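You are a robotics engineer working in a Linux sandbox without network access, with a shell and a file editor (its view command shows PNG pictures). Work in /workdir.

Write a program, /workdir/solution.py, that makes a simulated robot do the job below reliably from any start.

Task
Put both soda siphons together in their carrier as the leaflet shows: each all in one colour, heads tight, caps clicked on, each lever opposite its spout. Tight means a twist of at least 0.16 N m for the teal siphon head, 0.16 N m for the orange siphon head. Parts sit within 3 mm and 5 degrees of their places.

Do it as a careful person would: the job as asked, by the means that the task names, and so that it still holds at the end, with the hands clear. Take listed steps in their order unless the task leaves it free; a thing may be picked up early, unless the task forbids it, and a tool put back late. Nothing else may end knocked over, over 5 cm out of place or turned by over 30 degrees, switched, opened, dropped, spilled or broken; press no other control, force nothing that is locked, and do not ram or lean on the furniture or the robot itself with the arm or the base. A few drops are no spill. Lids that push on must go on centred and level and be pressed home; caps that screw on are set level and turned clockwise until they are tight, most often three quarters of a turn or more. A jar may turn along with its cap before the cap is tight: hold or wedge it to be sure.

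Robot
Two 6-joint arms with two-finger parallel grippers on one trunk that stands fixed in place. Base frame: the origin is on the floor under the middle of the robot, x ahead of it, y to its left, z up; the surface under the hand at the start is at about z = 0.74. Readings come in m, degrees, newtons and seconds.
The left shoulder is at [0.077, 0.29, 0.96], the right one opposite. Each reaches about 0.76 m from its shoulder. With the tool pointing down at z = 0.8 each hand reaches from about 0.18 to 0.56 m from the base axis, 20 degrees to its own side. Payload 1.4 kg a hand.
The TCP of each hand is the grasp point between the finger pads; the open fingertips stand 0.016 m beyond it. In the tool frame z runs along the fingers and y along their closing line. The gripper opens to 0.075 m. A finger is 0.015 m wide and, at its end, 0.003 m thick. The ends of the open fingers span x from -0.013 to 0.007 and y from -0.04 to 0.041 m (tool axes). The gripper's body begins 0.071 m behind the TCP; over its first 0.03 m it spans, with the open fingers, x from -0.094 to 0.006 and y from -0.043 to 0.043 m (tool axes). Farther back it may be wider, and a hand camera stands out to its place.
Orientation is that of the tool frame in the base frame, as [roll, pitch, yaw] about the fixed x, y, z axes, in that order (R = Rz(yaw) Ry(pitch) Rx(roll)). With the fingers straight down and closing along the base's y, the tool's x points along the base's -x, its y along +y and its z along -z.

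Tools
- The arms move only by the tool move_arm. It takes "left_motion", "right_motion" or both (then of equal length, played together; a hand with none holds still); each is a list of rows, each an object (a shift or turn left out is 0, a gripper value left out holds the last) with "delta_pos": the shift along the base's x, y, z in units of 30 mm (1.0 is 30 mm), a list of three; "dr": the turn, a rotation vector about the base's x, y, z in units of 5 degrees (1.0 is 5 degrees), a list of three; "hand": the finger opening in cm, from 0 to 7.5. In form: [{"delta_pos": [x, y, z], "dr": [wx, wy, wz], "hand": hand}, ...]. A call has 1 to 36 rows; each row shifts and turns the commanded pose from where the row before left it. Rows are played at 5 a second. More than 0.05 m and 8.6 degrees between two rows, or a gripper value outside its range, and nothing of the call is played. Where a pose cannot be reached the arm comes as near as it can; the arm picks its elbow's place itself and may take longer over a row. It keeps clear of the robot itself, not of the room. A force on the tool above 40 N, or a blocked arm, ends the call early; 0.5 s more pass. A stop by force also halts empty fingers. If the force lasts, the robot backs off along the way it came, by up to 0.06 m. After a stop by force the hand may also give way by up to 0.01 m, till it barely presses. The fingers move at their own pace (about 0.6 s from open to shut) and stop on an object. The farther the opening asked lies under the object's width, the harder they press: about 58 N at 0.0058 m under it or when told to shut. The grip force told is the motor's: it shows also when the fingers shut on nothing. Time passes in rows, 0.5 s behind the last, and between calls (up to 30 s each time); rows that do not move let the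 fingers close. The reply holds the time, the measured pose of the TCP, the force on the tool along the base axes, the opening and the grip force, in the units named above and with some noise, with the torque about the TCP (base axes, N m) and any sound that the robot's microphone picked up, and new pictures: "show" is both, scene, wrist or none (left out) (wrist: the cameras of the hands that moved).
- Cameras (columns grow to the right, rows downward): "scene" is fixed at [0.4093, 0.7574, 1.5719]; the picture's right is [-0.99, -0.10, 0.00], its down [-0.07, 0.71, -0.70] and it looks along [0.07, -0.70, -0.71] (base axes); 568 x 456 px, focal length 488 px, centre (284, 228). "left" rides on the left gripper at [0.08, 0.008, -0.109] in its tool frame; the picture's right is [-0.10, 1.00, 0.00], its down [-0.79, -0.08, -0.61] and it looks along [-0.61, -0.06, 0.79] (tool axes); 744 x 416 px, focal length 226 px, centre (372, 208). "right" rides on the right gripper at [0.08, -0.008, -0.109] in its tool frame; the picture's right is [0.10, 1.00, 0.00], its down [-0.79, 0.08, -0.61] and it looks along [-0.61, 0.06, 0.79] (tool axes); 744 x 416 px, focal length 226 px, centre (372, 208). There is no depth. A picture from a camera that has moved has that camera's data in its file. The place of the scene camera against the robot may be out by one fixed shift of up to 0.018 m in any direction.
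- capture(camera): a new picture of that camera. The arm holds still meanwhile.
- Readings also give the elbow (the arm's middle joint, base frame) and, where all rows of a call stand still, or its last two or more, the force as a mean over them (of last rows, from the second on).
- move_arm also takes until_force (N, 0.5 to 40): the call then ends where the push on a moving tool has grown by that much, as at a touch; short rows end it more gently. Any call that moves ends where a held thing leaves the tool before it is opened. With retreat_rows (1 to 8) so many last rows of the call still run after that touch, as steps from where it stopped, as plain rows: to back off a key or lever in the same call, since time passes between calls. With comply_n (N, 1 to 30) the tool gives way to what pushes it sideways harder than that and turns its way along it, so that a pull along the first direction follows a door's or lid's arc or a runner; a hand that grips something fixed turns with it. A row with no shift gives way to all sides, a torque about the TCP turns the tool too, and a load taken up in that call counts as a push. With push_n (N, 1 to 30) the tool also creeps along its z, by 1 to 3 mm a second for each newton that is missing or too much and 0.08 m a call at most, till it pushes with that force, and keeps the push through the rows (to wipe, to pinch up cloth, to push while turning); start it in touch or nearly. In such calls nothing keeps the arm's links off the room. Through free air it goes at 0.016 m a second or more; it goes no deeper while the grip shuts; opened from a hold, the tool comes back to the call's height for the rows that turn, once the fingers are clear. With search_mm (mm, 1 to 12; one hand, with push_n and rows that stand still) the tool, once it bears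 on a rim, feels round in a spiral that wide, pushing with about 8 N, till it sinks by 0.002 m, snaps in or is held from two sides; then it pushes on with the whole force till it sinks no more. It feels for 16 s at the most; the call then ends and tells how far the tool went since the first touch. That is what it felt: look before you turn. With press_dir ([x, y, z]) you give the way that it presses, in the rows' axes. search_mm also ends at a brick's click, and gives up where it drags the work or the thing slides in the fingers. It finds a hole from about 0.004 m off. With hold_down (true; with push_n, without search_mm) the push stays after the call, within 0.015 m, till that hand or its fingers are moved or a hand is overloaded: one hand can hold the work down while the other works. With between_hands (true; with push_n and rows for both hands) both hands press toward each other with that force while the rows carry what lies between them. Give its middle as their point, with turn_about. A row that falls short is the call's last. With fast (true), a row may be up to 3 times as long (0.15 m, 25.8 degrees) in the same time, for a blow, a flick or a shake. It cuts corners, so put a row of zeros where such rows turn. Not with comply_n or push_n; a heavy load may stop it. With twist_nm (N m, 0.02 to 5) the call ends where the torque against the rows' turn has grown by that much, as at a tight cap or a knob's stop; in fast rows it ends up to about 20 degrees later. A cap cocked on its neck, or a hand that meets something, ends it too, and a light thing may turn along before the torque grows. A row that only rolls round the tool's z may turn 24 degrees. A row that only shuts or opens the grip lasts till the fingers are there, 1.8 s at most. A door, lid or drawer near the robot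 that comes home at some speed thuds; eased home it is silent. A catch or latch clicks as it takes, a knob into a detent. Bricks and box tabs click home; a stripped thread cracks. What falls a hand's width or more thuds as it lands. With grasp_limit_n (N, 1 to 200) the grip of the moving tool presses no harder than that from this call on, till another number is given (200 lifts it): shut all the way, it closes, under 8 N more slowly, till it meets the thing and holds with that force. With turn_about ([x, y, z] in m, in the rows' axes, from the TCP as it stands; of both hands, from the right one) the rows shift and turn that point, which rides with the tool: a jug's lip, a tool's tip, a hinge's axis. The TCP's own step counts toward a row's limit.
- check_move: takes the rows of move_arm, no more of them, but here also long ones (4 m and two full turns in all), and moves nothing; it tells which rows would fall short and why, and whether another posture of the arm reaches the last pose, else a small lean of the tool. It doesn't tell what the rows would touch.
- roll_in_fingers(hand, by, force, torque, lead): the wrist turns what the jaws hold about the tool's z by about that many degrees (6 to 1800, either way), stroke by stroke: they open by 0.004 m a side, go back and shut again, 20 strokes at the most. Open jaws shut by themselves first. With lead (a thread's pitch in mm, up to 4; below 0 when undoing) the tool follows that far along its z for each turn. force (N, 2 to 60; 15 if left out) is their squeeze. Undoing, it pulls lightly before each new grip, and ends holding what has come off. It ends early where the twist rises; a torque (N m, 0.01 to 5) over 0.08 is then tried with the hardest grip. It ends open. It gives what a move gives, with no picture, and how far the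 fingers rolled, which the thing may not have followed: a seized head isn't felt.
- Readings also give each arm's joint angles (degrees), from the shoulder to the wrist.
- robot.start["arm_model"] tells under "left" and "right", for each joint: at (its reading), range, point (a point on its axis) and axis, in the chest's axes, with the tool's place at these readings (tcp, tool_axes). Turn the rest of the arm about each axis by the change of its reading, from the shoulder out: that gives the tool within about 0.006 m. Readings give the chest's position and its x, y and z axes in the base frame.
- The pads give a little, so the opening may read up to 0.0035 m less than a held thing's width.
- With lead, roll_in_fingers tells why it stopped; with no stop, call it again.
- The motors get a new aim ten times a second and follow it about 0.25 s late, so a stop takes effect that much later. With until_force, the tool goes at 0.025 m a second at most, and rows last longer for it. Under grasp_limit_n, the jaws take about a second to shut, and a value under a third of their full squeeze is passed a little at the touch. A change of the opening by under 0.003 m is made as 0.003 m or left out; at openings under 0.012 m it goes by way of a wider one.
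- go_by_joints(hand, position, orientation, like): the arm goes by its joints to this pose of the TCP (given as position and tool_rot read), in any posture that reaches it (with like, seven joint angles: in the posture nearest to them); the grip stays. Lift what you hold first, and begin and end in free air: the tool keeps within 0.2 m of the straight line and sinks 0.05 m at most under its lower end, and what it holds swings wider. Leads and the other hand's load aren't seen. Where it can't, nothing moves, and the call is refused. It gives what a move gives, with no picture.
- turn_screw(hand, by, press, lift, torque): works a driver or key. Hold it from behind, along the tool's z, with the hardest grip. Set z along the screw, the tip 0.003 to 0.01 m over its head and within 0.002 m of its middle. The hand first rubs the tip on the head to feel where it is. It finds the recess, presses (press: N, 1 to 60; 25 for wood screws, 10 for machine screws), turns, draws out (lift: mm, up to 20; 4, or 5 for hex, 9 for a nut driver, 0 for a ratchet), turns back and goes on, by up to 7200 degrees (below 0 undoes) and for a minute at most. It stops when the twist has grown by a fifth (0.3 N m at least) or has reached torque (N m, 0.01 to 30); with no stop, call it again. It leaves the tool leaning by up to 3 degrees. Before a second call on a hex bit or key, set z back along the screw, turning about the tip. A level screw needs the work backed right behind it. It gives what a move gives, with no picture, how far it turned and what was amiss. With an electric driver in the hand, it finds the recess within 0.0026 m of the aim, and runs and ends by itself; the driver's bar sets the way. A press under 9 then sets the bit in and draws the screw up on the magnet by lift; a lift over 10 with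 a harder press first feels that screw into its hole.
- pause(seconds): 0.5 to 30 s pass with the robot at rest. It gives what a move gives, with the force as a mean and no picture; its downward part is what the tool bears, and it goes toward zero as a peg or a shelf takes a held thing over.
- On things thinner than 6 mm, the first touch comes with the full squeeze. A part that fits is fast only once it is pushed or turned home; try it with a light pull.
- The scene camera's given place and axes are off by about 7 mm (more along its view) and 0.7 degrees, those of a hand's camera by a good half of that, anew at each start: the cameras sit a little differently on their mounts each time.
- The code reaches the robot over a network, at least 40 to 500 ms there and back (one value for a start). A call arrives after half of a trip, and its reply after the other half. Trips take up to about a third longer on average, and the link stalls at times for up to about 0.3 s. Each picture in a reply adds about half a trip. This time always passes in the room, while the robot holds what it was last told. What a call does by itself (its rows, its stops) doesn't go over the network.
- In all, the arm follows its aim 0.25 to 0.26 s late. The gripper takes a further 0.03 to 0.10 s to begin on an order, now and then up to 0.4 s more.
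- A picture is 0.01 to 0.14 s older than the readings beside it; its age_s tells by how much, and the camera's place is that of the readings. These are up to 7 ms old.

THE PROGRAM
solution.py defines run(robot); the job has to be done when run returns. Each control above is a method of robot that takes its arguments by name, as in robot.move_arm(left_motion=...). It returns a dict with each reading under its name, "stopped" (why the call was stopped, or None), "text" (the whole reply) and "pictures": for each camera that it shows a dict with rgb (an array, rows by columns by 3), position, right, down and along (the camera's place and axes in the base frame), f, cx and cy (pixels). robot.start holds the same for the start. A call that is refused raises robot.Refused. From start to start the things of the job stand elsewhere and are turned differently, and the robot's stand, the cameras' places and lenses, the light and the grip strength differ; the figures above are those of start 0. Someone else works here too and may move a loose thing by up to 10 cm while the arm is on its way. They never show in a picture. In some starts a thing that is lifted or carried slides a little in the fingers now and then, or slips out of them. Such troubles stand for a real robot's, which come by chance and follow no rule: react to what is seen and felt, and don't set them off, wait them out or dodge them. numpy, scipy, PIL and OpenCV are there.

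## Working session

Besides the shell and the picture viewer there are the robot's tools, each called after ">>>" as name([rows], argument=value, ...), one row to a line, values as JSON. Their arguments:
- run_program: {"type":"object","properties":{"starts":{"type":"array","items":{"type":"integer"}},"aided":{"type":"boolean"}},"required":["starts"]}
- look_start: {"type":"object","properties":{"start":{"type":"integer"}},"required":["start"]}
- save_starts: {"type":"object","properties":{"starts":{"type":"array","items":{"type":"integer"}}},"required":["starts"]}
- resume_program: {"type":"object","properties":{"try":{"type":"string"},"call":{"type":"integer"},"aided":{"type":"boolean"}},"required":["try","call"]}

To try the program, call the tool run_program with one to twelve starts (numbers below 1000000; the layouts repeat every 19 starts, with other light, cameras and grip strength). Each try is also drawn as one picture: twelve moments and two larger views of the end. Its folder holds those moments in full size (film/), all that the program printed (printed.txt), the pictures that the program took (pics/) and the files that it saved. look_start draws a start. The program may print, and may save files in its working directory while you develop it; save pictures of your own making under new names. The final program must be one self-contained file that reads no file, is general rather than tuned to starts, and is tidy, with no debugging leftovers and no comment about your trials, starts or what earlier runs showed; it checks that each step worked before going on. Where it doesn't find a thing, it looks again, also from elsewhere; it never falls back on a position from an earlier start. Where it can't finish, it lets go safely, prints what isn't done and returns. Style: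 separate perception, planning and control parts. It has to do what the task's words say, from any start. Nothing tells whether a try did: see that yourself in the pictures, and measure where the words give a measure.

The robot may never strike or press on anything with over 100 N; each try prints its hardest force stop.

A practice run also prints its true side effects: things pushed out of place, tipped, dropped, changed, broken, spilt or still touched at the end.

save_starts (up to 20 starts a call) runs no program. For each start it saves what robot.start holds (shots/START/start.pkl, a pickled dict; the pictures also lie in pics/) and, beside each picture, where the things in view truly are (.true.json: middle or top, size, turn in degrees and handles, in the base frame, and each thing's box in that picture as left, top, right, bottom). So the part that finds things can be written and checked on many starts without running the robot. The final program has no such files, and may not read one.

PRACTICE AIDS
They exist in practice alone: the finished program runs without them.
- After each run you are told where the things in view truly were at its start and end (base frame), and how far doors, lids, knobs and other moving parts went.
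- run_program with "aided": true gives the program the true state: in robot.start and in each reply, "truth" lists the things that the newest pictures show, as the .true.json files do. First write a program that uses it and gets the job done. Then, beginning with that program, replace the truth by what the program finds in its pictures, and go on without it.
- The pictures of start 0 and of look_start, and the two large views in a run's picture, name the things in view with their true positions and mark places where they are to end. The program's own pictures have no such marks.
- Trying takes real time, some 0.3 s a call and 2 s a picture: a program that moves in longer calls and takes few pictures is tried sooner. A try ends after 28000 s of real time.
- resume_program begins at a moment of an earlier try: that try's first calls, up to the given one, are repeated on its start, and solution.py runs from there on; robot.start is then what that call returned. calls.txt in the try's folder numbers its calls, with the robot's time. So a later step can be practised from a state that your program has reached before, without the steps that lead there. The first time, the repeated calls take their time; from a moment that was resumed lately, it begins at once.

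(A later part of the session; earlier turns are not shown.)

View /workdir/v/s0.png

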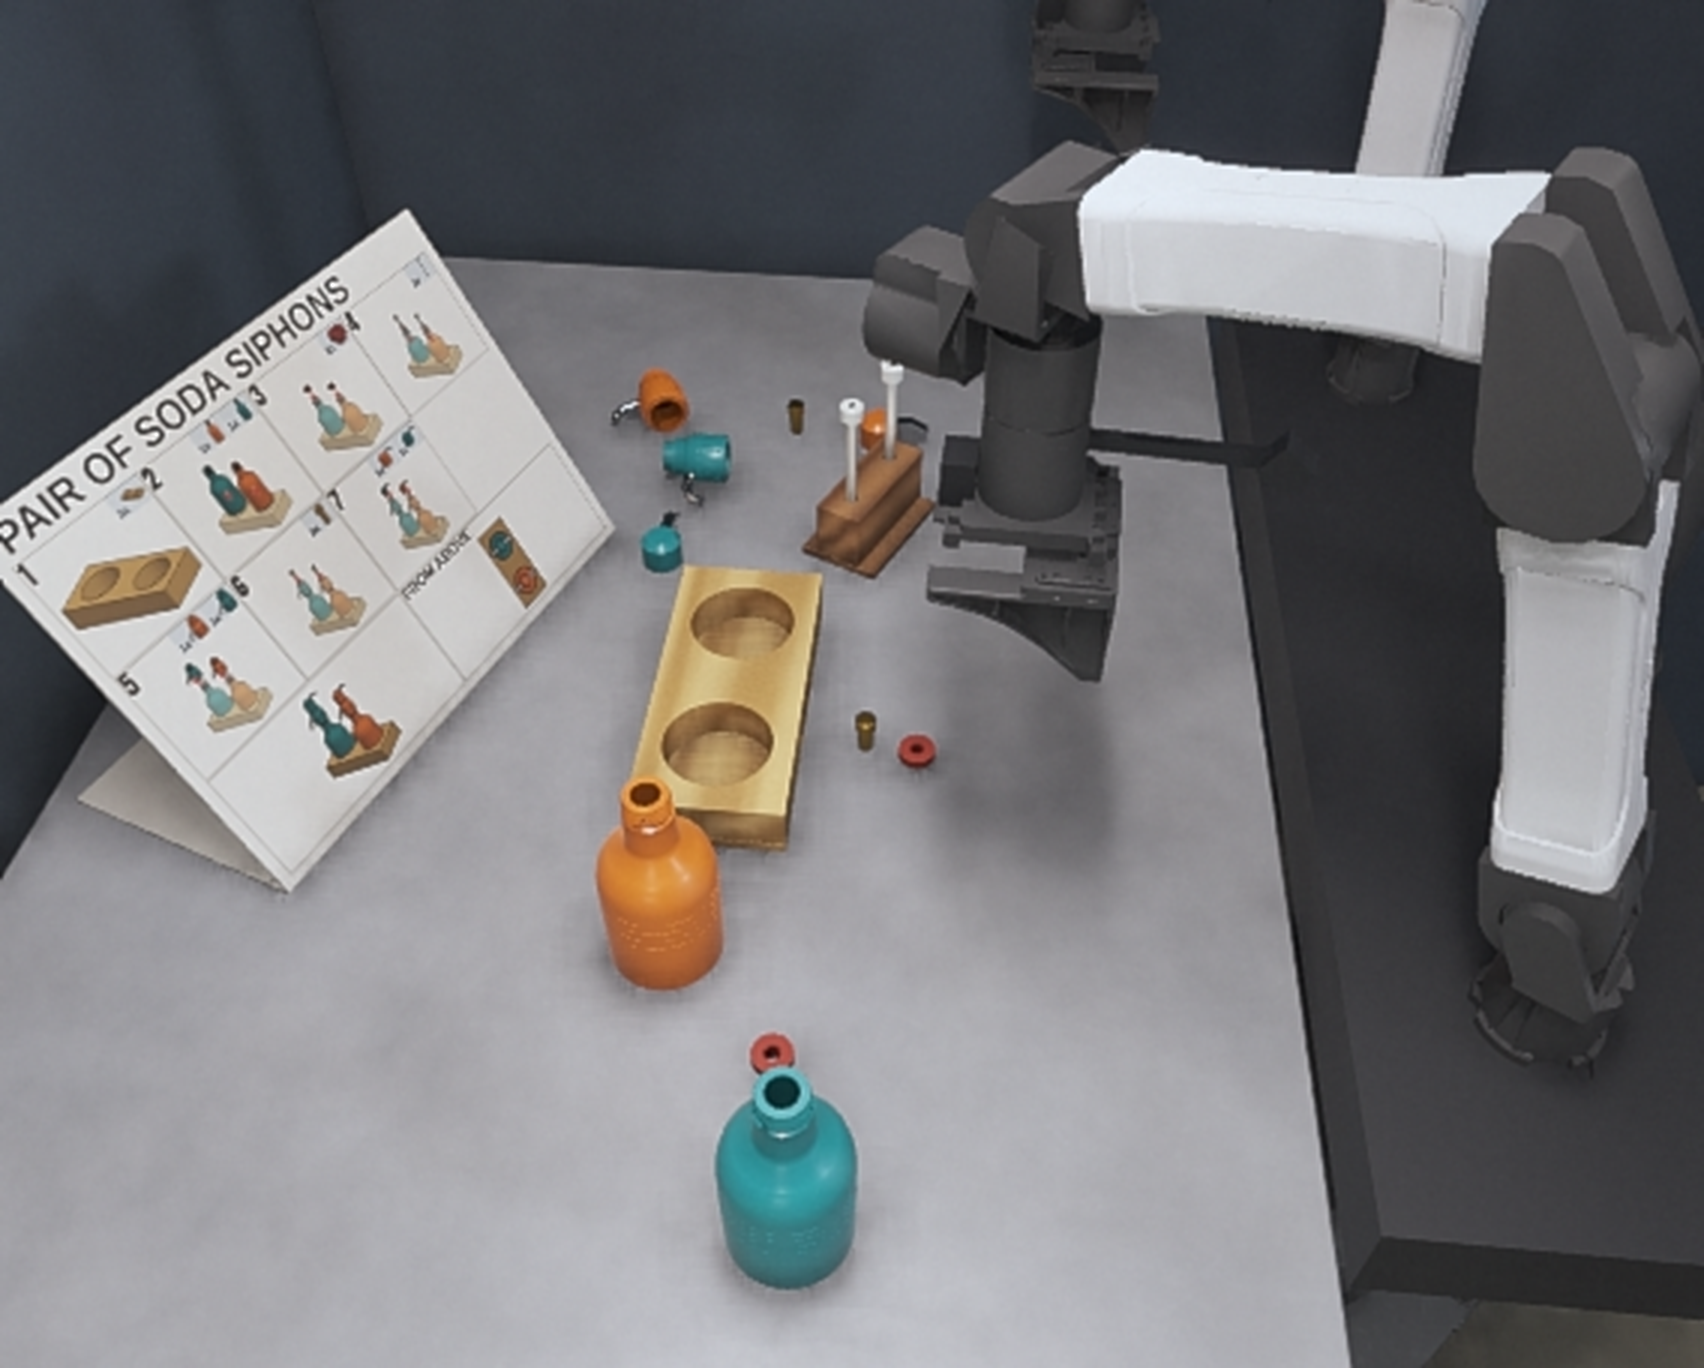

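View /workdir/v/m0.png

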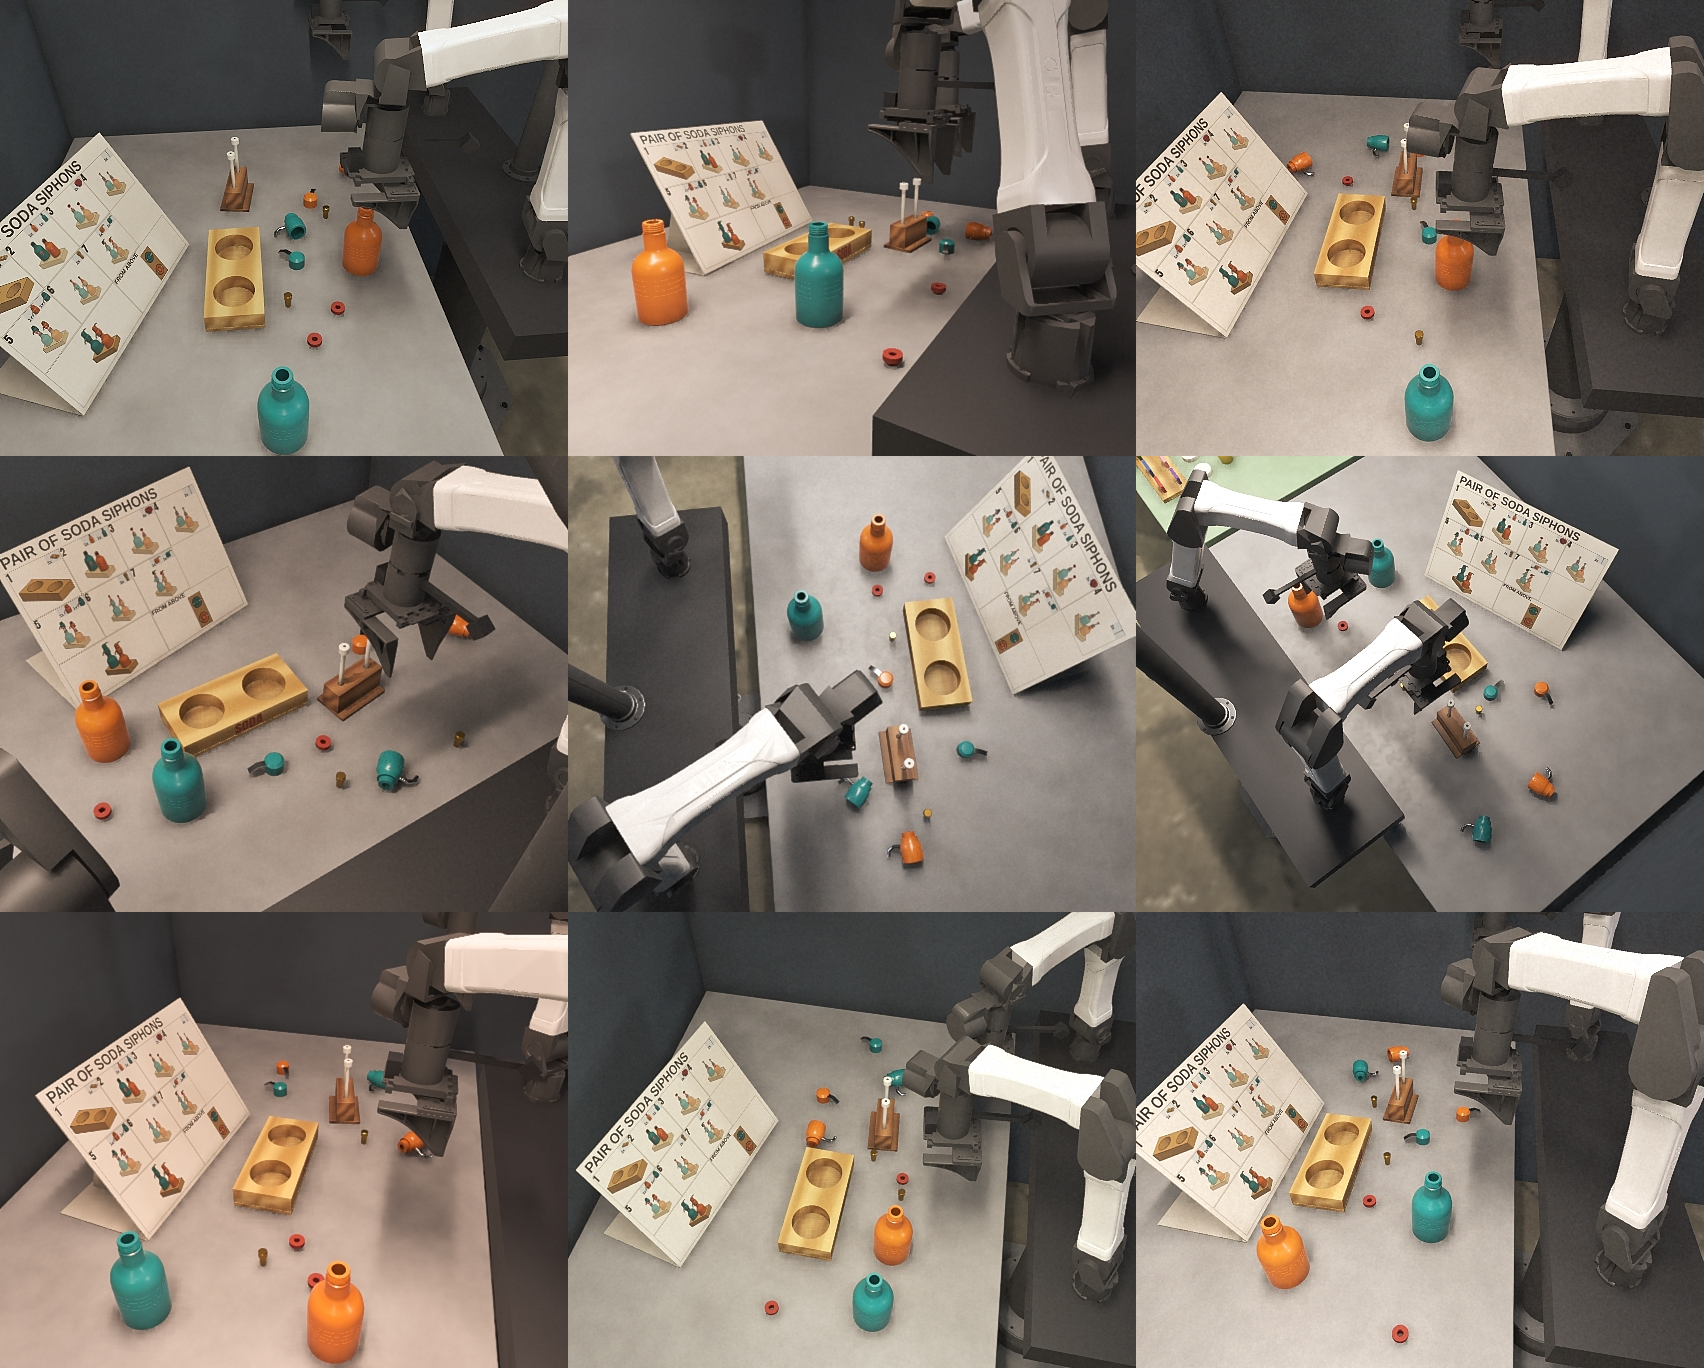

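View /workdir/v/m1.png

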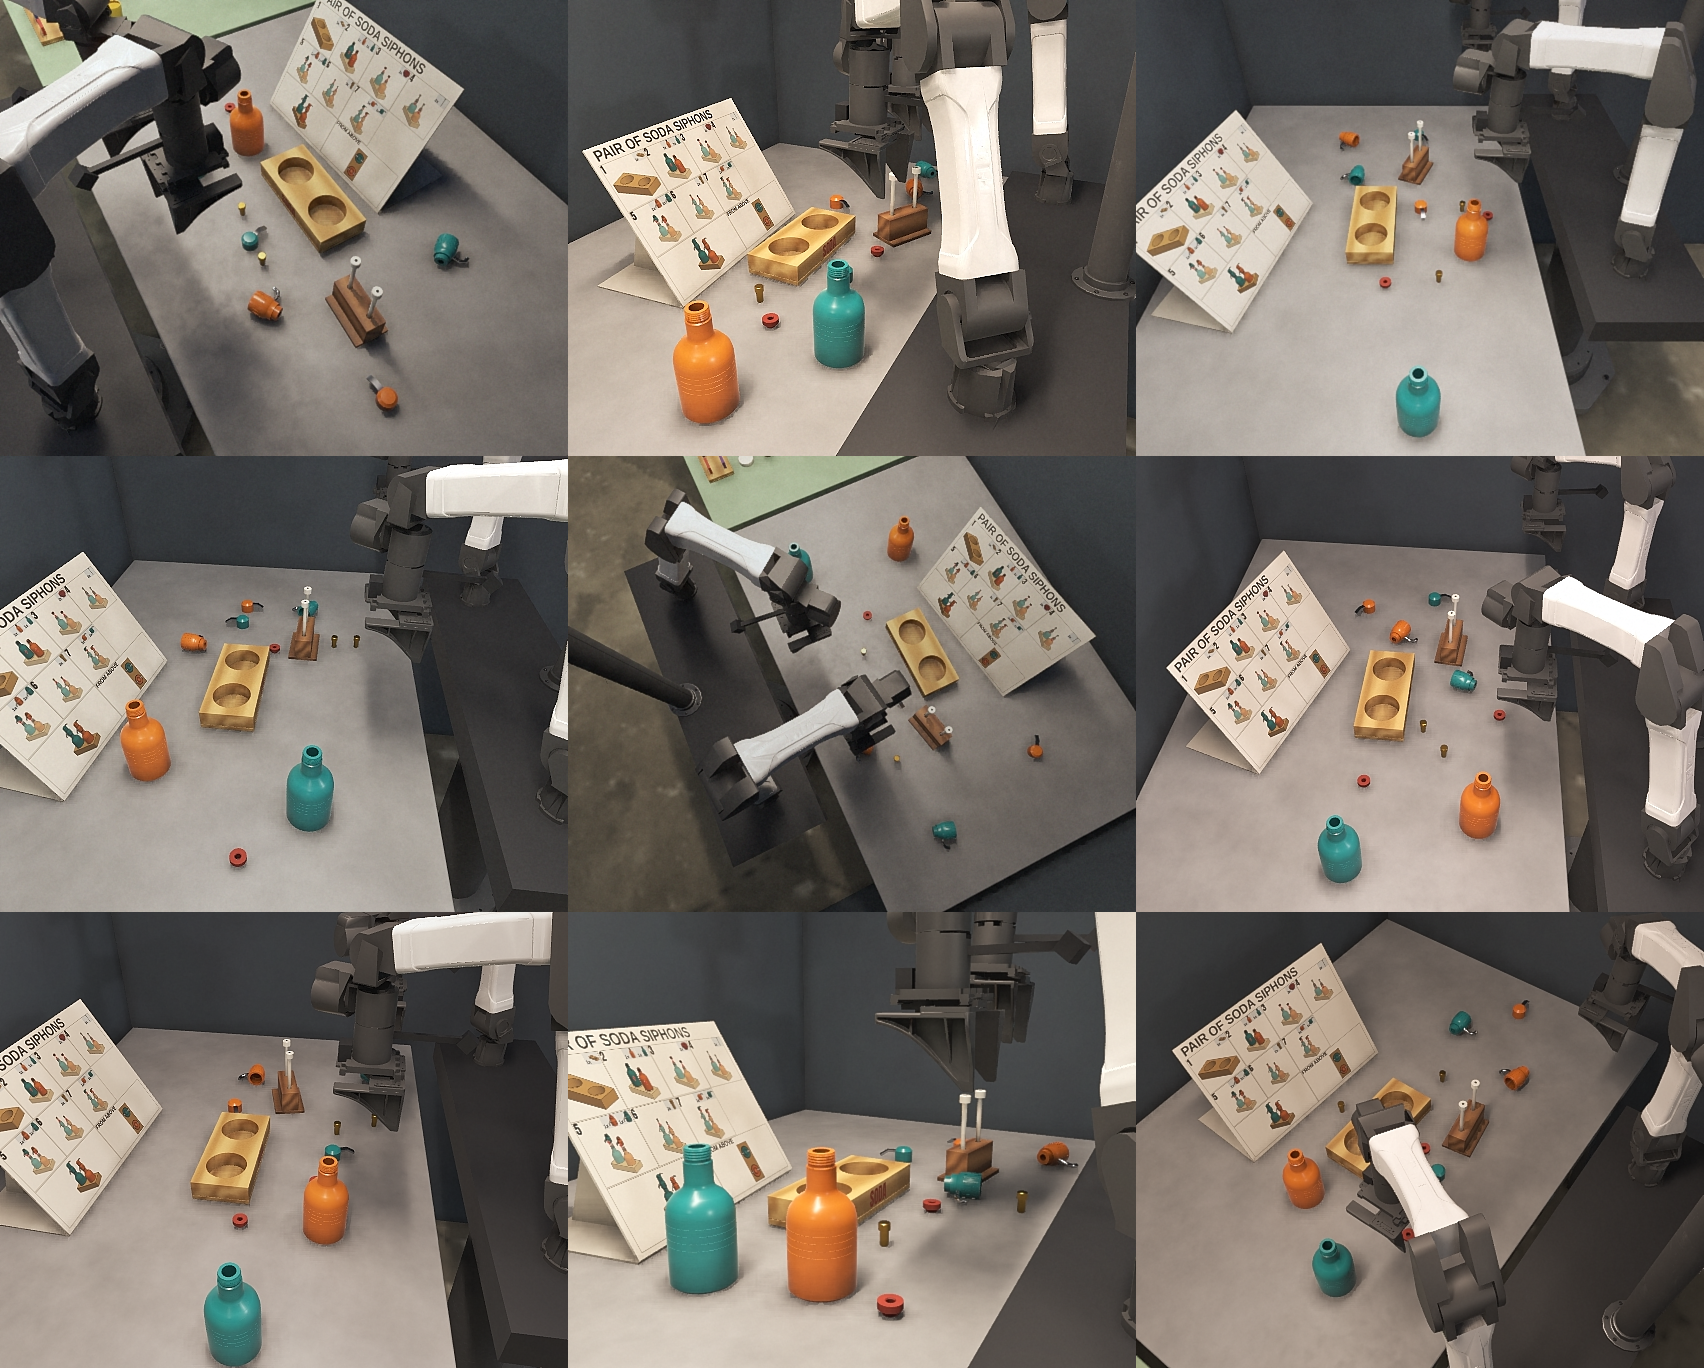

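```bash
cd /workdir; cat > tab.py <<'E'
import json,pickle,numpy as np,collections
D=collections.defaultdict(list)
for i in range(19):
    seen={}
    for c in ['scene','left','right']:
        for t in json.load(open(f'shots/{i}/pics/000_{c}.true.json'))['things']:
            seen[(t['name'],tuple(t['centre']))]=t
    for t in seen.values(): D[t['name']].append((i,t))
    d=pickle.load(open(f'shots/{i}/start.pkl','rb'))
    s=d['pictures']['scene']
    print(i,len(seen),d['left_position'],d['right_position'],d['chest position'],s['position'],s['f'],d['pictures']['left']['f'],d['pictures']['right']['f'], d['pictures']['left']['rgb'].shape)
for n,l in D.items():
    print(n,set(tuple(t['size']) for i,t in l),set(tuple(t['foot_top_z']) for i,t in l))
    print('   ',' '.join(f"{i}:({t['centre'][0]:.2f},{t['centre'][1]:.2f},{t['yaw']:.0f}{','+str(t['tilt']) if t['tilt'] else ''})" for i,t in l))
E
python3 tab.py
```

```text
0 14 [0.3083, 0.1214, 0.9754] [0.2685, -0.46, 0.9936] [-0.0001, -0.0, 0.9602] [0.4093 0.7574 1.5719] 488.3 226.3 226.3 (416, 744, 3)
1 13 [0.3127, 0.2429, 0.9739] [0.2927, -0.411, 0.9938] [-0.0001, -0.0, 0.96] [0.5578 0.8716 1.4857] 495.4 226.3 226.3 (416, 744, 3)
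2 14 [0.2722, 0.0223, 0.9765] [0.3195, -0.2723, 0.9741] [-0.0001, 0.0001, 0.96] [0.0286 0.7083 1.0997] 466.1 226.3 226.3 (416, 744, 3)
3 14 [0.3216, 0.2319, 0.9735] [0.2956, -0.4016, 0.9704] [-0.0001, 0.0, 0.96] [0.3824 0.7922 1.5584] 494.4 226.3 226.3 (416, 744, 3)
4 14 [0.2921, 0.4101, 0.9725] [0.3296, -0.2163, 0.9742] [-0.0001, 0.0, 0.9599] [-0.1321  0.2694  1.6159] 615.6 226.3 226.3 (416, 744, 3)
5 14 [0.2601, 0.4648, 1.0256] [0.3012, -0.1386, 0.9742] [0.0, 0.0, 0.96] [ 0.356  -0.2382  1.7485] 465.0 226.3 226.3 (416, 744, 3)
6 14 [0.2705, 0.0293, 0.9773] [0.2951, -0.2621, 1.0055] [-0.0, -0.0001, 0.9601] [ 0.1026 -0.5796  2.0633] 559.9 226.3 226.3 (416, 744, 3)
7 14 [0.269, 0.0499, 0.976] [0.2141, -0.5122, 0.9721] [0.0, 0.0001, 0.96] [0.3201 0.6961 1.4234] 516.7 226.3 226.3 (416, 744, 3)
8 14 [0.3015, 0.1395, 0.975] [0.262, -0.0771, 0.9739] [-0.0, 0.0001, 0.96] [0.3858 0.8521 1.9288] 626.4 226.3 226.3 (416, 744, 3)
9 14 [0.2524, 0.097, 1.0073] [0.267, -0.4545, 1.0118] [-0.0, 0.0002, 0.96] [0.3132 0.6966 1.4788] 432.0 226.3 226.3 (416, 744, 3)
10 14 [0.2626, 0.0782, 0.974] [0.2901, -0.1647, 1.0271] [-0.0003, -0.0001, 0.9601] [ 0.2079 -0.6123  1.5998] 497.2 226.3 226.3 (416, 744, 3)
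11 15 [0.271, 0.0318, 0.9763] [0.3221, -0.2722, 0.9744] [-0.0001, 0.0, 0.9601] [-0.005   0.7249  1.2637] 526.4 226.3 226.3 (416, 744, 3)
12 14 [0.2891, 0.1662, 1.0156] [0.2638, -0.4566, 0.973] [0.0, -0.0001, 0.9601] [0.4889 0.889  1.5534] 453.4 226.3 226.3 (416, 744, 3)
13 14 [0.2613, 0.0721, 0.9767] [0.2222, -0.5047, 0.9727] [0.0, 0.0001, 0.9599] [0.4137 0.7379 1.4121] 459.0 226.3 226.3 (416, 744, 3)
14 14 [0.2702, -0.0018, 0.9763] [0.2894, -0.2697, 0.9743] [0.0, -0.0001, 0.96] [ 0.2903 -0.3788  1.8408] 386.5 226.3 226.3 (416, 744, 3)
15 13 [0.2664, 0.0624, 0.9984] [0.2168, -0.5093, 0.9716] [-0.0001, 0.0001, 0.9599] [0.4193 0.8401 1.8452] 626.4 226.3 226.3 (416, 744, 3)
16 14 [0.3039, 0.1327, 0.975] [0.2912, -0.1608, 0.9946] [-0.0001, 0.0, 0.96] [0.3796 0.816  1.4089] 502.0 226.3 226.3 (416, 744, 3)
17 14 [0.265, 0.0553, 0.9753] [0.284, -0.1745, 1.005] [-0.0001, 0.0002, 0.9602] [0.0893 0.6768 1.0557] 601.5 226.3 226.3 (416, 744, 3)
18 14 [0.316, 0.1075, 0.9748] [0.2337, -0.4958, 0.9729] [-0.0001, -0.0, 0.9602] [0.0246 0.4886 1.9182] 626.4 226.3 226.3 (416, 744, 3)
teal siphon bottle {(0.076, 0.076, 0.155)} {(0.74, 0.895)}
    0:(0.46,0.40,-59) 1:(0.53,0.49,115) 2:(0.41,0.14,29) 3:(0.41,0.45,5) 4:(0.43,0.13,154) 5:(0.32,0.18,81) 6:(0.50,0.14,48) 7:(0.66,0.28,161) 8:(0.44,0.38,-128) 9:(0.37,0.20,176) 10:(0.42,0.14,77) 11:(0.29,0.17,22) 12:(0.49,0.55,-39) 13:(0.42,0.27,77) 14:(0.39,0.27,-144) 15:(0.63,0.30,22) 16:(0.51,0.42,168) 17:(0.52,0.21,-140) 18:(0.45,0.20,-126)
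rubber neck seal {(0.027, 0.027, 0.015)} {(0.74, 0.755)}
    0:(0.48,0.30,65) 0:(0.41,0.05,91) 1:(0.46,0.33,-131) 1:(0.41,0.26,148) 2:(0.28,-0.05,179) 2:(0.26,0.20,-103) 3:(0.54,0.25,-95) 3:(0.65,-0.14,-45) 4:(0.47,0.25,-75) 4:(0.40,-0.12,164) 5:(0.62,0.26,-106) 5:(0.49,0.24,115) 6:(0.33,0.07,-35) 6:(0.41,-0.18,92) 7:(0.42,0.18,4) 7:(0.47,0.11,71) 8:(0.43,0.07,159) 8:(0.64,0.41,-61) 9:(0.50,0.16,-10) 9:(0.39,0.41,-69) 10:(0.58,0.27,-115) 10:(0.45,0.22,-75) 11:(0.36,-0.13,20) 11:(0.43,0.16,88) 12:(0.56,0.25,-50) 12:(0.30,0.03,114) 13:(0.54,-0.19,-140) 13:(0.53,0.37,99) 14:(0.51,0.05,-26) 14:(0.35,0.08,3) 15:(0.33,-0.10,124) 15:(0.61,0.11,-76) 16:(0.55,0.19,-74) 16:(0.43,0.07,-18) 17:(0.31,0.18,151) 17:(0.38,-0.12,118) 18:(0.49,-0.15,1) 18:(0.39,0.04,147)
dip tube {(0.018, 0.018, 0.142)} {(0.748, 0.89)}
    0:(0.48,-0.18,-115) 0:(0.45,-0.24,-115) 1:(0.60,-0.09,-98) 1:(0.59,-0.15,-98) 2:(0.44,-0.24,-94) 2:(0.43,-0.30,-94) 3:(0.50,-0.13,-89) 3:(0.51,-0.19,-89) 4:(0.47,-0.20,-81) 4:(0.48,-0.27,-81) 5:(0.49,-0.11,-90) 5:(0.49,-0.17,-90) 6:(0.39,-0.30,-94) 6:(0.39,-0.37,-94) 7:(0.45,-0.30,-79) 7:(0.47,-0.36,-79) 8:(0.49,-0.03,-84) 8:(0.50,-0.10,-84) 9:(0.49,-0.12,-92) 9:(0.49,-0.18,-92) 10:(0.53,-0.32,-93) 10:(0.53,-0.38,-93) 11:(0.37,-0.21,-118) 11:(0.34,-0.27,-118) 12:(0.51,-0.14,-111) 12:(0.48,-0.20,-111) 13:(0.47,-0.19,-91) 13:(0.47,-0.25,-91) 14:(0.52,-0.30,-77) 14:(0.53,-0.37,-77) 15:(0.46,-0.29,-95) 15:(0.45,-0.35,-95) 16:(0.52,-0.21,-76) 16:(0.53,-0.27,-76) 17:(0.39,-0.29,-97) 17:(0.38,-0.35,-97) 18:(0.43,-0.21,-81) 18:(0.45,-0.27,-81)
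brass valve pin {(0.016, 0.016, 0.032)} {(0.74, 0.772)}
    0:(0.45,0.04,96) 0:(0.55,-0.34,4) 1:(0.39,-0.02,-84) 1:(0.50,0.24,-63) 2:(0.57,-0.29,-85) 2:(0.61,-0.31,-25) 3:(0.43,0.30,40) 3:(0.48,-0.06,176) 4:(0.28,-0.33,-143) 4:(0.32,-0.10,125) 5:(0.51,0.12,-146) 5:(0.53,-0.27,-128) 6:(0.35,-0.17,117) 6:(0.46,-0.33,170) 7:(0.40,-0.21,-176) 7:(0.51,0.16,-99) 8:(0.51,0.02,135) 8:(0.43,0.11,-59) 9:(0.49,0.04,86) 9:(0.56,-0.15,-77) 10:(0.46,-0.03,42) 10:(0.44,-0.16,53) 11:(0.26,-0.33,114) 11:(0.48,0.11,162) 12:(0.37,-0.00,61) 12:(0.44,0.24,-8) 13:(0.34,-0.24,97) 13:(0.39,-0.23,42) 14:(0.40,-0.37,-103) 14:(0.45,-0.06,130) 15:(0.45,0.02,-17) 15:(0.50,-0.04,128) 16:(0.31,-0.16,95) 16:(0.40,-0.12,134) 17:(0.39,0.03,-74) 17:(0.26,-0.18,-52) 18:(0.71,-0.13,-14) 18:(0.57,-0.34,118)
orange siphon bottle {(0.076, 0.076, 0.155)} {(0.74, 0.895)}
    0:(0.56,0.22,79) 1:(0.34,0.14,-58) 2:(0.63,0.26,171) 3:(0.38,0.14,-118) 4:(0.60,0.19,-86) 5:(0.50,0.34,-110) 6:(0.28,0.15,113) 7:(0.38,0.27,59) 8:(0.43,0.24,-142) 9:(0.61,0.33,-28) 10:(0.56,0.14,4) 11:(0.40,0.34,26) 12:(0.36,0.14,-17) 13:(0.72,0.20,157) 14:(0.70,0.21,-178) 15:(0.37,0.18,-75) 16:(0.40,0.18,56) 17:(0.40,0.16,0) 18:(0.63,0.09,65)
teal siphon head {(0.042, 0.073, 0.056)} {(0.727, 0.786)}
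    0:(0.62,-0.26,91,90) 1:(0.48,0.02,12,90) 2:(0.44,-0.39,9,90) 3:(0.60,-0.28,86,90) 4:(0.28,-0.19,-138,90) 5:(0.38,-0.20,138,90) 6:(0.28,-0.54,134,90) 7:(0.40,-0.45,67,90) 8:(0.48,-0.20,117,90) 9:(0.61,-0.26,-165,90) 10:(0.77,-0.34,-57,90) 11:(0.41,-0.62,-123,90) 12:(0.68,-0.14,-5,90) 13:(0.48,-0.39,-28,90) 14:(0.42,-0.61,-110,90) 15:(0.41,-0.20,-113,90) 16:(0.30,-0.38,-130,90) 17:(0.35,-0.19,101,90) 18:(0.62,-0.51,-178,90)
teal lever cap {(0.034, 0.064, 0.028)} {(0.74, 0.767)}
    0:(0.64,-0.17,176) 1:(0.48,0.12,-131) 2:(0.34,-0.25,14) 3:(0.44,0.02,-153) 4:(0.41,-0.02,-11) 5:(0.64,-0.15,-108) 6:(0.53,-0.31,-82) 7:(0.64,-0.37,-109) 8:(0.58,-0.34,-112) 9:(0.43,-0.04,-70) 10:(0.45,-0.10,-73) 11:(0.37,-0.01,34) 12:(0.48,-0.34,38) 13:(0.65,-0.30,-82) 14:(0.47,-0.22,-171) 15:(0.50,-0.51,104) 16:(0.39,-0.03,104) 17:(0.54,-0.35,-60) 18:(0.42,-0.10,31)
orange siphon head {(0.042, 0.073, 0.056)} {(0.727, 0.786)}
    0:(0.69,-0.35,22,90) 1:(0.28,-0.20,-145,90) 2:(0.30,-0.41,-91,90) 3:(0.78,-0.18,141,90) 4:(0.51,-0.54,-70,90) 5:(0.47,-0.33,-176,90) 6:(0.48,-0.56,17,90) 7:(0.29,-0.20,140,90) 8:(0.64,-0.01,-180,90) 9:(0.55,-0.38,-56,90) 10:(0.41,-0.25,29,90) 11:(0.39,-0.47,-154,90) 12:(0.71,-0.31,60,90) 13:(0.73,-0.20,-101,90) 14:(0.32,-0.31,-139,90) 15:(0.58,-0.34,158,90) 16:(0.63,-0.34,5,90) 17:(0.25,-0.46,158,90) 18:(0.44,-0.45,-9,90)
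orange lever cap {(0.034, 0.064, 0.028)} {(0.74, 0.767)}
    0:(0.45,-0.34,94) 1:(0.41,-0.09,161) 2:(0.47,-0.49,-168) 3:(0.47,-0.30,141) 4:(0.58,-0.33,-132) 5:(0.47,0.04,43) 6:(0.62,-0.40,172) 7:(0.64,-0.46,30) 8:(0.65,-0.13,66) 9:(0.32,-0.15,114) 10:(0.48,-0.49,5) 11:(0.54,-0.31,65) 12:(0.48,0.01,9) 13:(0.63,-0.39,87) 14:(0.76,-0.51,-36) 15:(0.70,-0.45,-43) 16:(0.64,-0.17,19) 17:(0.46,-0.48,-127) 18:(0.54,-0.66,-179)
siphon carrier {(0.244, 0.11, 0.045)} {(0.74, 0.785)}
    0:(0.55,0.02,-90) 1:(0.60,0.17,-90) 2:(0.55,-0.08,-90) 3:(0.60,0.07,-90) 4:(0.55,-0.03,-90) 5:(0.60,0.07,-90) 6:(0.50,-0.13,-90) 7:(0.55,-0.08,-90) 8:(0.60,0.17,-90) 9:(0.60,0.07,-90) 10:(0.60,-0.08,-90) 11:(0.50,-0.08,-90) 12:(0.60,0.07,-90) 13:(0.60,-0.03,-90) 14:(0.60,-0.13,-90) 16:(0.60,0.02,-90) 17:(0.50,-0.08,-90) 18:(0.60,-0.13,-90)
tube stand {(0.11, 0.07, 0.058)} {(0.74, 0.798)}
    0:(0.47,-0.21,-115) 2:(0.43,-0.27,-94) 3:(0.51,-0.16,-89) 4:(0.47,-0.23,-81) 5:(0.49,-0.14,-90) 6:(0.39,-0.34,-94) 7:(0.46,-0.33,-79) 8:(0.49,-0.06,-84) 9:(0.49,-0.15,-92) 10:(0.53,-0.35,-93) 11:(0.35,-0.24,-118) 12:(0.49,-0.17,-111) 13:(0.47,-0.22,-91) 14:(0.52,-0.34,-77) 15:(0.46,-0.32,-95) 16:(0.52,-0.24,-76) 17:(0.38,-0.32,-97) 18:(0.44,-0.24,-81)
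soda siphon leaflet {(0.42, 0.193, 0.265)} {(0.74, 1.005)}
    11:(0.70,-0.01,-86)
```

```bash
cd /workdir; mkdir -p src
cat > src/kin.py <<'E'
import math
import numpy as np
from scipy.spatial.transform import Rotation as Rot

def unit(v):
    v = np.asarray(v, float)
    return v / (np.linalg.norm(v) + 1e-12)

def rotv(v):
    return Rot.from_rotvec(np.asarray(v, float)).as_matrix()

def logr(R):
    return Rot.from_matrix(R).as_rotvec()

def rpy(a):
    return Rot.from_euler('xyz', a, degrees=True).as_matrix()

def tool_rot(az, tilt, roll=0.0):
    """Fingers lean `tilt` degrees from straight down toward heading `az`, rolled about themselves."""
    r = math.radians
    return rotv([0, 0, r(az)]) @ rotv([0, -r(tilt), 0]) @ np.diag([-1.0, 1, -1]) @ rotv([0, 0, r(roll)])
E
cat > src/x0.py <<'E'
import pickle
LOG = []
class H:
    def __init__(s, robot):
        s.r = robot; s.last = robot.start
    def pose(s, h):
        return np.array(s.last[h + '_position']), rpy(s.last[h + '_tool_rot'])
    def rec(s, tag, out):
        s.last = out
        LOG.append((tag, out))
        return out
    def go(s, h, p, R, show=None, hand=None, **k):
        p0, R0 = s.pose(h)
        d = np.array(p) - p0; w = logr(R @ R0.T)
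        n = max(2, int(math.ceil(max(np.linalg.norm(d) / 0.035, np.degrees(np.linalg.norm(w)) / 7))))
        rows = [dict(delta_pos=list(d / n / 0.03), dr=list(np.degrees(w) / n / 5)) for _ in range(n)]
        if hand is not None: rows[0]['hand'] = hand
        if show: k['show'] = show
        out = s.rec('go', s.r.move_arm(**{h + '_motion': rows}, **k))
        p1, R1 = s.pose(h)
        print('go', h, np.round(p, 4), 'err', np.round((p1 - p) * 1000, 1), np.round(np.degrees(logr(R1 @ R.T)), 1), out['stopped'], out[h + '_joint angles'], out[h+'_wrist_force'])
        return out
    def cap(s, c):
        out = s.r.capture(camera=c)
        LOG.append(('cap', out))
        return out

def run(robot):
    h = H(robot)
    o = h.go('left', [0.50, 0.12, 1.0], tool_rot(0, 35), show='wrist')
    print(o['text']); print(o.keys())
    o = h.go('left', [0.62, 0.15, 0.97], tool_rot(0, 35), show='both')
    o = h.cap('left'); print(o['text']); print(o.keys())
    o = h.go('left', [0.66, 0.17, 0.93], tool_rot(0, 35), show='wrist')
    o = h.go('left', [0.66, 0.02, 0.93], tool_rot(0, 35), show='wrist')
    o = h.go('left', [0.62, 0.08, 0.86], tool_rot(0, 35), show='wrist')
    o = h.go('left', [0.45, 0.08, 1.0], tool_rot(0, 10))
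    o = h.go('left', [0.44, 0.04, 0.80], tool_rot(0, 0), show='wrist')
    o = h.go('left', [0.38, 0.04, 0.78], tool_rot(0, 0), show='wrist')
    o = h.go('left', [0.3, 0.2, 1.0], tool_rot(0, 0))
    o = h.go('right', [0.45, -0.36, 1.0], tool_rot(0, 10), show='wrist')
    o = h.go('right', [0.58, -0.34, 0.85], tool_rot(0, 10), show='wrist')
    o = h.go('right', [0.62, -0.27, 0.81], tool_rot(0, 20), show='wrist')
    o = h.go('right', [0.66, -0.35, 0.81], tool_rot(0, 25), show='wrist')
    o = h.go('right', [0.45, -0.38, 0.9], tool_rot(0, 0), show='wrist')
    o = h.go('right', [0.43, -0.35, 0.79], tool_rot(0, 0), show='both')
    pickle.dump(LOG, open('log.pkl', 'wb'))
E
cat > build.py <<'E'
import sys
open('solution.py','w').write('\n\n'.join(open(f'src/{n}.py').read() for n in sys.argv[1:]))
E
python3 build.py kin x0
```

```text
(no output)
```

>>> run_program(starts=[0], aided=true)

```text
start 0: the program ran to its end; ended at 23 s after 16 calls; force stops 0; side effects: none; picture: runs/002_start0/film.png
truly, at the start (base frame, m): teal siphon bottle middle [0.461, 0.403, 0.817], turned -59.0 degrees; rubber neck seal middle [0.484, 0.303, 0.747], turned 65.0 degrees; dip tube middle [0.479, -0.183, 0.819], turned -115.0 degrees; brass valve pin middle [0.449, 0.036, 0.756], turned 96.0 degrees; orange siphon bottle middle [0.564, 0.221, 0.817], turned 79.0 degrees; rubber neck seal middle [0.41, 0.047, 0.747], turned 91.0 degrees; dip tube middle [0.452, -0.241, 0.819], turned -115.0 degrees; brass valve pin middle [0.545, -0.345, 0.756], turned 4.0 degrees; teal siphon head middle [0.625, -0.257, 0.756], turned 91.0 degrees; teal lever cap middle [0.635, -0.171, 0.754], turned 176.0 degrees; orange siphon head middle [0.687, -0.354,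 0.756], turned 22.0 degrees; orange lever cap middle [0.454, -0.34, 0.754], turned 94.0 degrees; siphon carrier middle [0.55, 0.02, 0.762], turned -90.0 degrees; tube stand middle [0.466, -0.212, 0.769], turned -115.0 degrees
truly, at the end (base frame, m): teal siphon bottle middle [0.461, 0.403, 0.817], turned -59.0 degrees; rubber neck seal middle [0.484, 0.303, 0.747], turned 65.0 degrees; dip tube middle [0.479, -0.183, 0.819], turned -115.0 degrees; brass valve pin middle [0.449, 0.036, 0.756], turned 96.0 degrees; orange siphon bottle middle [0.564, 0.221, 0.817], turned 79.0 degrees; rubber neck seal middle [0.41, 0.047, 0.747], turned 91.0 degrees; dip tube middle [0.452, -0.241, 0.819], turned -115.0 degrees; brass valve pin middle [0.545, -0.345, 0.756], turned 4.0 degrees; teal siphon head middle [0.619, -0.252, 0.756], turned 91.0 degrees; teal lever cap middle [0.635, -0.171, 0.754], turned 176.0 degrees; orange siphon head middle [0.687, -0.354, 0.756], turned 22.0 degrees; orange lever cap middle [0.454, -0.34, 0.754], turned 94.0 degrees; tube stand middle [0.466, -0.212, 0.769], turned -115.0 degrees; siphon carrier middle [0.55, 0.02, 0.762], turned -90.0 degrees
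 joints allow a turn about the tool's z of: [140.0, -100.0]
chest position: [-0.0001, -0.0, 0.9602]
chest axes: [[1.0, 0.0, 0.0], [0.0, 1.0, 0.0], [0.0, 0.0, 1.0]]
dict_keys(['stopped', 'text', 'clock', 'left_position', 'left_tool_rot', 'left_wrist_force', 'left_wrist_torque', 'left_finger_gap', 'left_finger_force', 'left_joint angles', 'left_elbow', 'right_position', 'right_tool_rot', 'right_wrist_force', 'right_wrist_torque', 'right_finger_gap', 'right_finger_force', 'right_joint angles', 'right_elbow', "left joints allow a turn about the tool's z of", 'chest position', 'chest axes', 'truth', 'pictures'])
go left [0.62 0.15 0.97] err [14.2 -4.5 15.2] [-0.2 -5.4  1.4] None [17.3, 59.1, 0.0, 20.8, 61.2, 101.8, 14.6] [-4.6, 1.2, -1.2]
taken
dict_keys(['stopped', 'text', 'taken', 'truth', 'pictures'])
go left [0.66 0.17 0.93] err [-32.5 -18.1  36.2] [ 0.7 -1.6  0.6] None [16.7, 61.2, 0.0, 19.5, 64.1, 100.7, 13.6] [-5.8, 0.9, -1.1]
go left [0.66 0.02 0.93] err [-31.7 130.3  39.4] [ 0.4 -2.   0.4] None [16.7, 61.2, 0.0, 18.8, 64.3, 100.5, 13.6] [-4.6, 0.8, -0.2]
go left [0.62 0.08 0.86] err [ 3.6 -1.2  9.5] [-0.7  0.1 -1. ] None [23.4, 64.1, 0.0, 35.7, 47.2, 102.0, 19.0] [1.5, -0.8, 1.8]
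go left [0.45 0.08 1.  ] err [ 12.5   0.5 -31.8] [ 1.3 -1.3 -0.1] None [28.4, 48.6, 0.0, 37.1, 85.0, 96.4, 27.7] [-0.9, 2.4, -2.9]
go left [0.44 0.04 0.8 ] err [-11.6   6.   15.5] [0.8 1.3 0.1] None [31.6, 57.5, 0.0, 57.0, 67.0, 90.0, 31.7] [-0.7, 0.3, 1.2]
go left [0.38 0.04 0.78] err [ -8.9   6.  -15.2] [ 1.7  3.1 -0.5] None [35.5, 52.3, 0.0, 79.6, 51.6, 89.6, 35.0] [5.7, -4.3, -3.3]
go left [0.3 0.2 1. ] err [13.1 -8.5  1.6] [-1.9 -3.1  1.3] None [19.5, 6.4, 0.0, 92.5, 77.5, 89.3, 20.9] [-1.7, 0.0, -2.1]
go right [ 0.45 -0.36  1.  ] err [-5.8 -2.3  0.2] [-0.4  0.2  1.1] None [-8.6, 28.1, 0.0, 63.8, 78.4, 88.8, -9.7] [-6.4, 1.8, -3.2]
go right [ 0.58 -0.34  0.85] err [-5.7 -1.6 12.1] [ 0.5 -0.7 -0.5] None [-4.7, 71.6, 0.0, 17.6, 80.1, 88.8, -4.0] [-2.7, -0.6, 0.0]
go right [ 0.62 -0.27  0.81] err [-2.5  5.3  9.9] [0.4 0.5 0.9] None [3.5, 69.9, 0.0, 31.4, 59.2, 90.5, 2.6] [-3.0, 0.1, 0.0]
go right [ 0.66 -0.35  0.81] err [-9.4 28.6 11.6] [-0.3 -0.6 -2.5] None [-2.0, 77.6, 0.0, 16.9, 59.9, 90.5, 0.4] [-3.1, -0.1, 2.5]
go right [ 0.45 -0.38  0.9 ] err [ -7.9   7.7 -28. ] [1.  3.3 0.6] None [-9.7, 42.6, 0.0, 71.5, 69.4, 89.6, -10.3] [3.6, 0.0, -0.8]
go right [ 0.43 -0.35  0.79] err [-10.5  -0.9  10. ] [0.6 2.  1.4] None [-7.2, 41.1, 0.0, 91.1, 49.9, 89.7, -8.5] [3.1, -1.0, 0.4]
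```

```bash
cd /workdir; ls runs/002_start0 runs/002_start0/pics | head -80; cat runs/002_start0/printed.txt | head -50; cat runs/002_start0/calls.txt
```

```text
runs/002_start0:
calls.txt
film
film.png
log.pkl
pics
printed.txt
solution.py

runs/002_start0/pics:
000_left.json
000_left.png
000_right.json
000_right.png
000_scene.json
000_scene.png
001_left.json
001_left.png
002_left.json
002_left.png
002_scene.json
002_scene.png
003_left.json
003_left.png
004_left.json
004_left.png
005_left.json
005_left.png
006_left.json
006_left.png
009_left.json
009_left.png
010_left.json
010_left.png
013_right.json
013_right.png
014_right.json
014_right.png
015_right.json
015_right.png
016_right.json
016_right.png
018_right.json
018_right.png
019_right.json
019_right.png
019_scene.json
019_scene.png
go left [0.5  0.12 1.  ] err [-13.2  -0.1  -1.6] [-0.7  1.8 -0.3] None [25.5, 23.1, 0.0, 75.5, 50.6, 103.0, 21.9] [-5.5, 3.0, -3.7]
clock: 1.8
left_position: [0.4868, 0.1199, 0.9984]
left_tool_rot: [-179.2, 33.2, -179.9]
left_wrist_force: [-5.5, 3.0, -3.7]
left_wrist_torque: [-0.04, 0.1, -0.01]
left_finger_gap: 0.0752
left_finger_force: 0.0
left_joint angles: [25.5, 23.1, 0.0, 75.5, 50.6, 103.0, 21.9]
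left_elbow: [0.172, 0.247, 1.2029]
right_position: [0.2686, -0.4601, 0.9936]
right_tool_rot: [-179.8, -0.2, 179.3]
right_wrist_force: [0.3, 0.9, 0.4]
right_wrist_torque: [-0.02, 0.0, -0.02]
right_finger_gap: 0.0752
right_finger_force: 0.1
right_joint angles: [-32.3, 6.0, 0.0, 95.3, 78.8, 90.3, -31.6]
right_elbow: [0.0999, -0.3251, 1.2231]
left joints allow a turn about the tool's z of: [140.0, -100.0]
chest position: [-0.0001, -0.0, 0.9602]
chest axes: [[1.0, 0.0, 0.0], [0.0, 1.0, 0.0], [0.0, 0.0, 1.0]]
dict_keys(['stopped', 'text', 'clock', 'left_position', 'left_tool_rot', 'left_wrist_force', 'left_wrist_torque', 'left_finger_gap', 'left_finger_force', 'left_joint angles', 'left_elbow', 'right_position', 'right_tool_rot', 'right_wrist_force', 'right_wrist_torque', 'right_finger_gap', 'right_finger_force', 'right_joint angles', 'right_elbow', "left joints allow a turn about the tool's z of", 'chest position', 'chest axes', 'truth', 'pictures'])
go left [0.62 0.15 0.97] err [14.2 -4.5 15.2] [-0.2 -5.4  1.4] None [17.3, 59.1, 0.0, 20.8, 61.2, 101.8, 14.6] [-4.6, 1.2, -1.2]
taken
dict_keys(['stopped', 'text', 'taken', 'truth', 'pictures'])
go left [0.66 0.17 0.93] err [-32.5 -18.1  36.2] [ 0.7 -1.6  0.6] None [16.7, 61.2, 0.0, 19.5, 64.1, 100.7, 13.6] [-5.8, 0.9, -1.1]
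go left [0.66 0.02 0.93] err [-31.7 130.3  39.4] [ 0.4 -2.   0.4] None [16.7, 61.2, 0.0, 18.8, 64.3, 100.5, 13.6] [-4.6, 0.8, -0.2]
go left [0.62 0.08 0.86] err [ 3.6 -1.2  9.5] [-0.7  0.1 -1. ] None [23.4, 64.1, 0.0, 35.7, 47.2, 102.0, 19.0] [1.5, -0.8, 1.8]
go left [0.45 0.08 1.  ] err [ 12.5   0.5 -31.8] [ 1.3 -1.3 -0.1] None [28.4, 48.6, 0.0, 37.1, 85.0, 96.4, 27.7] [-0.9, 2.4, -2.9]
go left [0.44 0.04 0.8 ] err [-11.6   6.   15.5] [0.8 1.3 0.1] None [31.6, 57.5, 0.0, 57.0, 67.0, 90.0, 31.7] [-0.7, 0.3, 1.2]
go left [0.38 0.04 0.78] err [ -8.9   6.  -15.2] [ 1.7  3.1 -0.5] None [35.5, 52.3, 0.0, 79.6, 51.6, 89.6, 35.0] [5.7, -4.3, -3.3]
go left [0.3 0.2 1. ] err [13.1 -8.5  1.6] [-1.9 -3.1  1.3] None [19.5, 6.4, 0.0, 92.5, 77.5, 89.3, 20.9] [-1.7, 0.0, -2.1]
go right [ 0.45 -0.36  1.  ] err [-5.8 -2.3  0.2] [-0.4  0.2  1.1] None [-8.6, 28.1, 0.0, 63.8, 78.4, 88.8, -9.7] [-6.4, 1.8, -3.2]
go right [ 0.58 -0.34  0.85] err [-5.7 -1.6 12.1] [ 0.5 -0.7 -0.5] None [-4.7, 71.6, 0.0, 17.6, 80.1, 88.8, -4.0] [-2.7, -0.6, 0.0]
go right [ 0.62 -0.27  0.81] err [-2.5  5.3  9.9] [0.4 0.5 0.9] None [3.5, 69.9, 0.0, 31.4, 59.2, 90.5, 2.6] [-3.0, 0.1, 0.0]
go right [ 0.66 -0.35  0.81] err [-9.4 28.6 11.6] [-0.3 -0.6 -2.5] None [-2.0, 77.6, 0.0, 16.9, 59.9, 90.5, 0.4] [-3.1, -0.1, 2.5]
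go right [ 0.45 -0.38  0.9 ] err [ -7.9   7.7 -28. ] [1.  3.3 0.6] None [-9.7, 42.6, 0.0, 71.5, 69.4, 89.6, -10.3] [3.6, 0.0, -0.8]
go right [ 0.43 -0.35  0.79] err [-10.5  -0.9  10. ] [0.6 2.  1.4] None [-7.2, 41.1, 0.0, 91.1, 49.9, 89.7, -8.5] [3.1, -1.0, 0.4]
1 1.8 s move_arm
2 3.2 s move_arm
3 3.4 s capture
4 4.3 s move_arm
5 5.1 s move_arm
6 6.7 s move_arm
7 8.9 s move_arm
8 10.5 s move_arm
9 11.6 s move_arm
10 14.0 s move_arm
11 15.8 s move_arm
12 17.7 s move_arm
13 19.0 s move_arm
14 20.0 s move_arm
15 22.0 s move_arm
16 23.3 s move_arm
```

```bash
cd /workdir; cat > mont.py <<'E'
import sys
from PIL import Image, ImageDraw
# usage: mont.py out cols scale crop(l,t,r,b or -) rot files...
out,cols,sc,crop,rot=sys.argv[1],int(sys.argv[2]),float(sys.argv[3]),sys.argv[4],int(sys.argv[5])
ims=[]
for f in sys.argv[6:]:
    im=Image.open(f).convert('RGB')
    if crop!='-': im=im.crop(tuple(map(int,crop.split(','))))
    if rot: im=im.rotate(rot,expand=True)
    im=im.resize((int(im.width*sc),int(im.height*sc)),Image.LANCZOS)
    ImageDraw.Draw(im).text((3,3),f.split('/')[-1],fill=(255,255,0))
    ims.append(im)
w=max(i.width for i in ims);h=max(i.height for i in ims)
M=Image.new('RGB',(w*cols,h*((len(ims)+cols-1)//cols)))
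for k,i in enumerate(ims): M.paste(i,(k%cols*w,k//cols*h))
M.save(out)
E
P=runs/002_start0/pics; python3 mont.py v/a.png 2 1 - 180 $P/00{1,2,4,6,9}_left.png $P/010_left.png $P/01{4,5,6,9}_right.png
```

```text
(no output)
```

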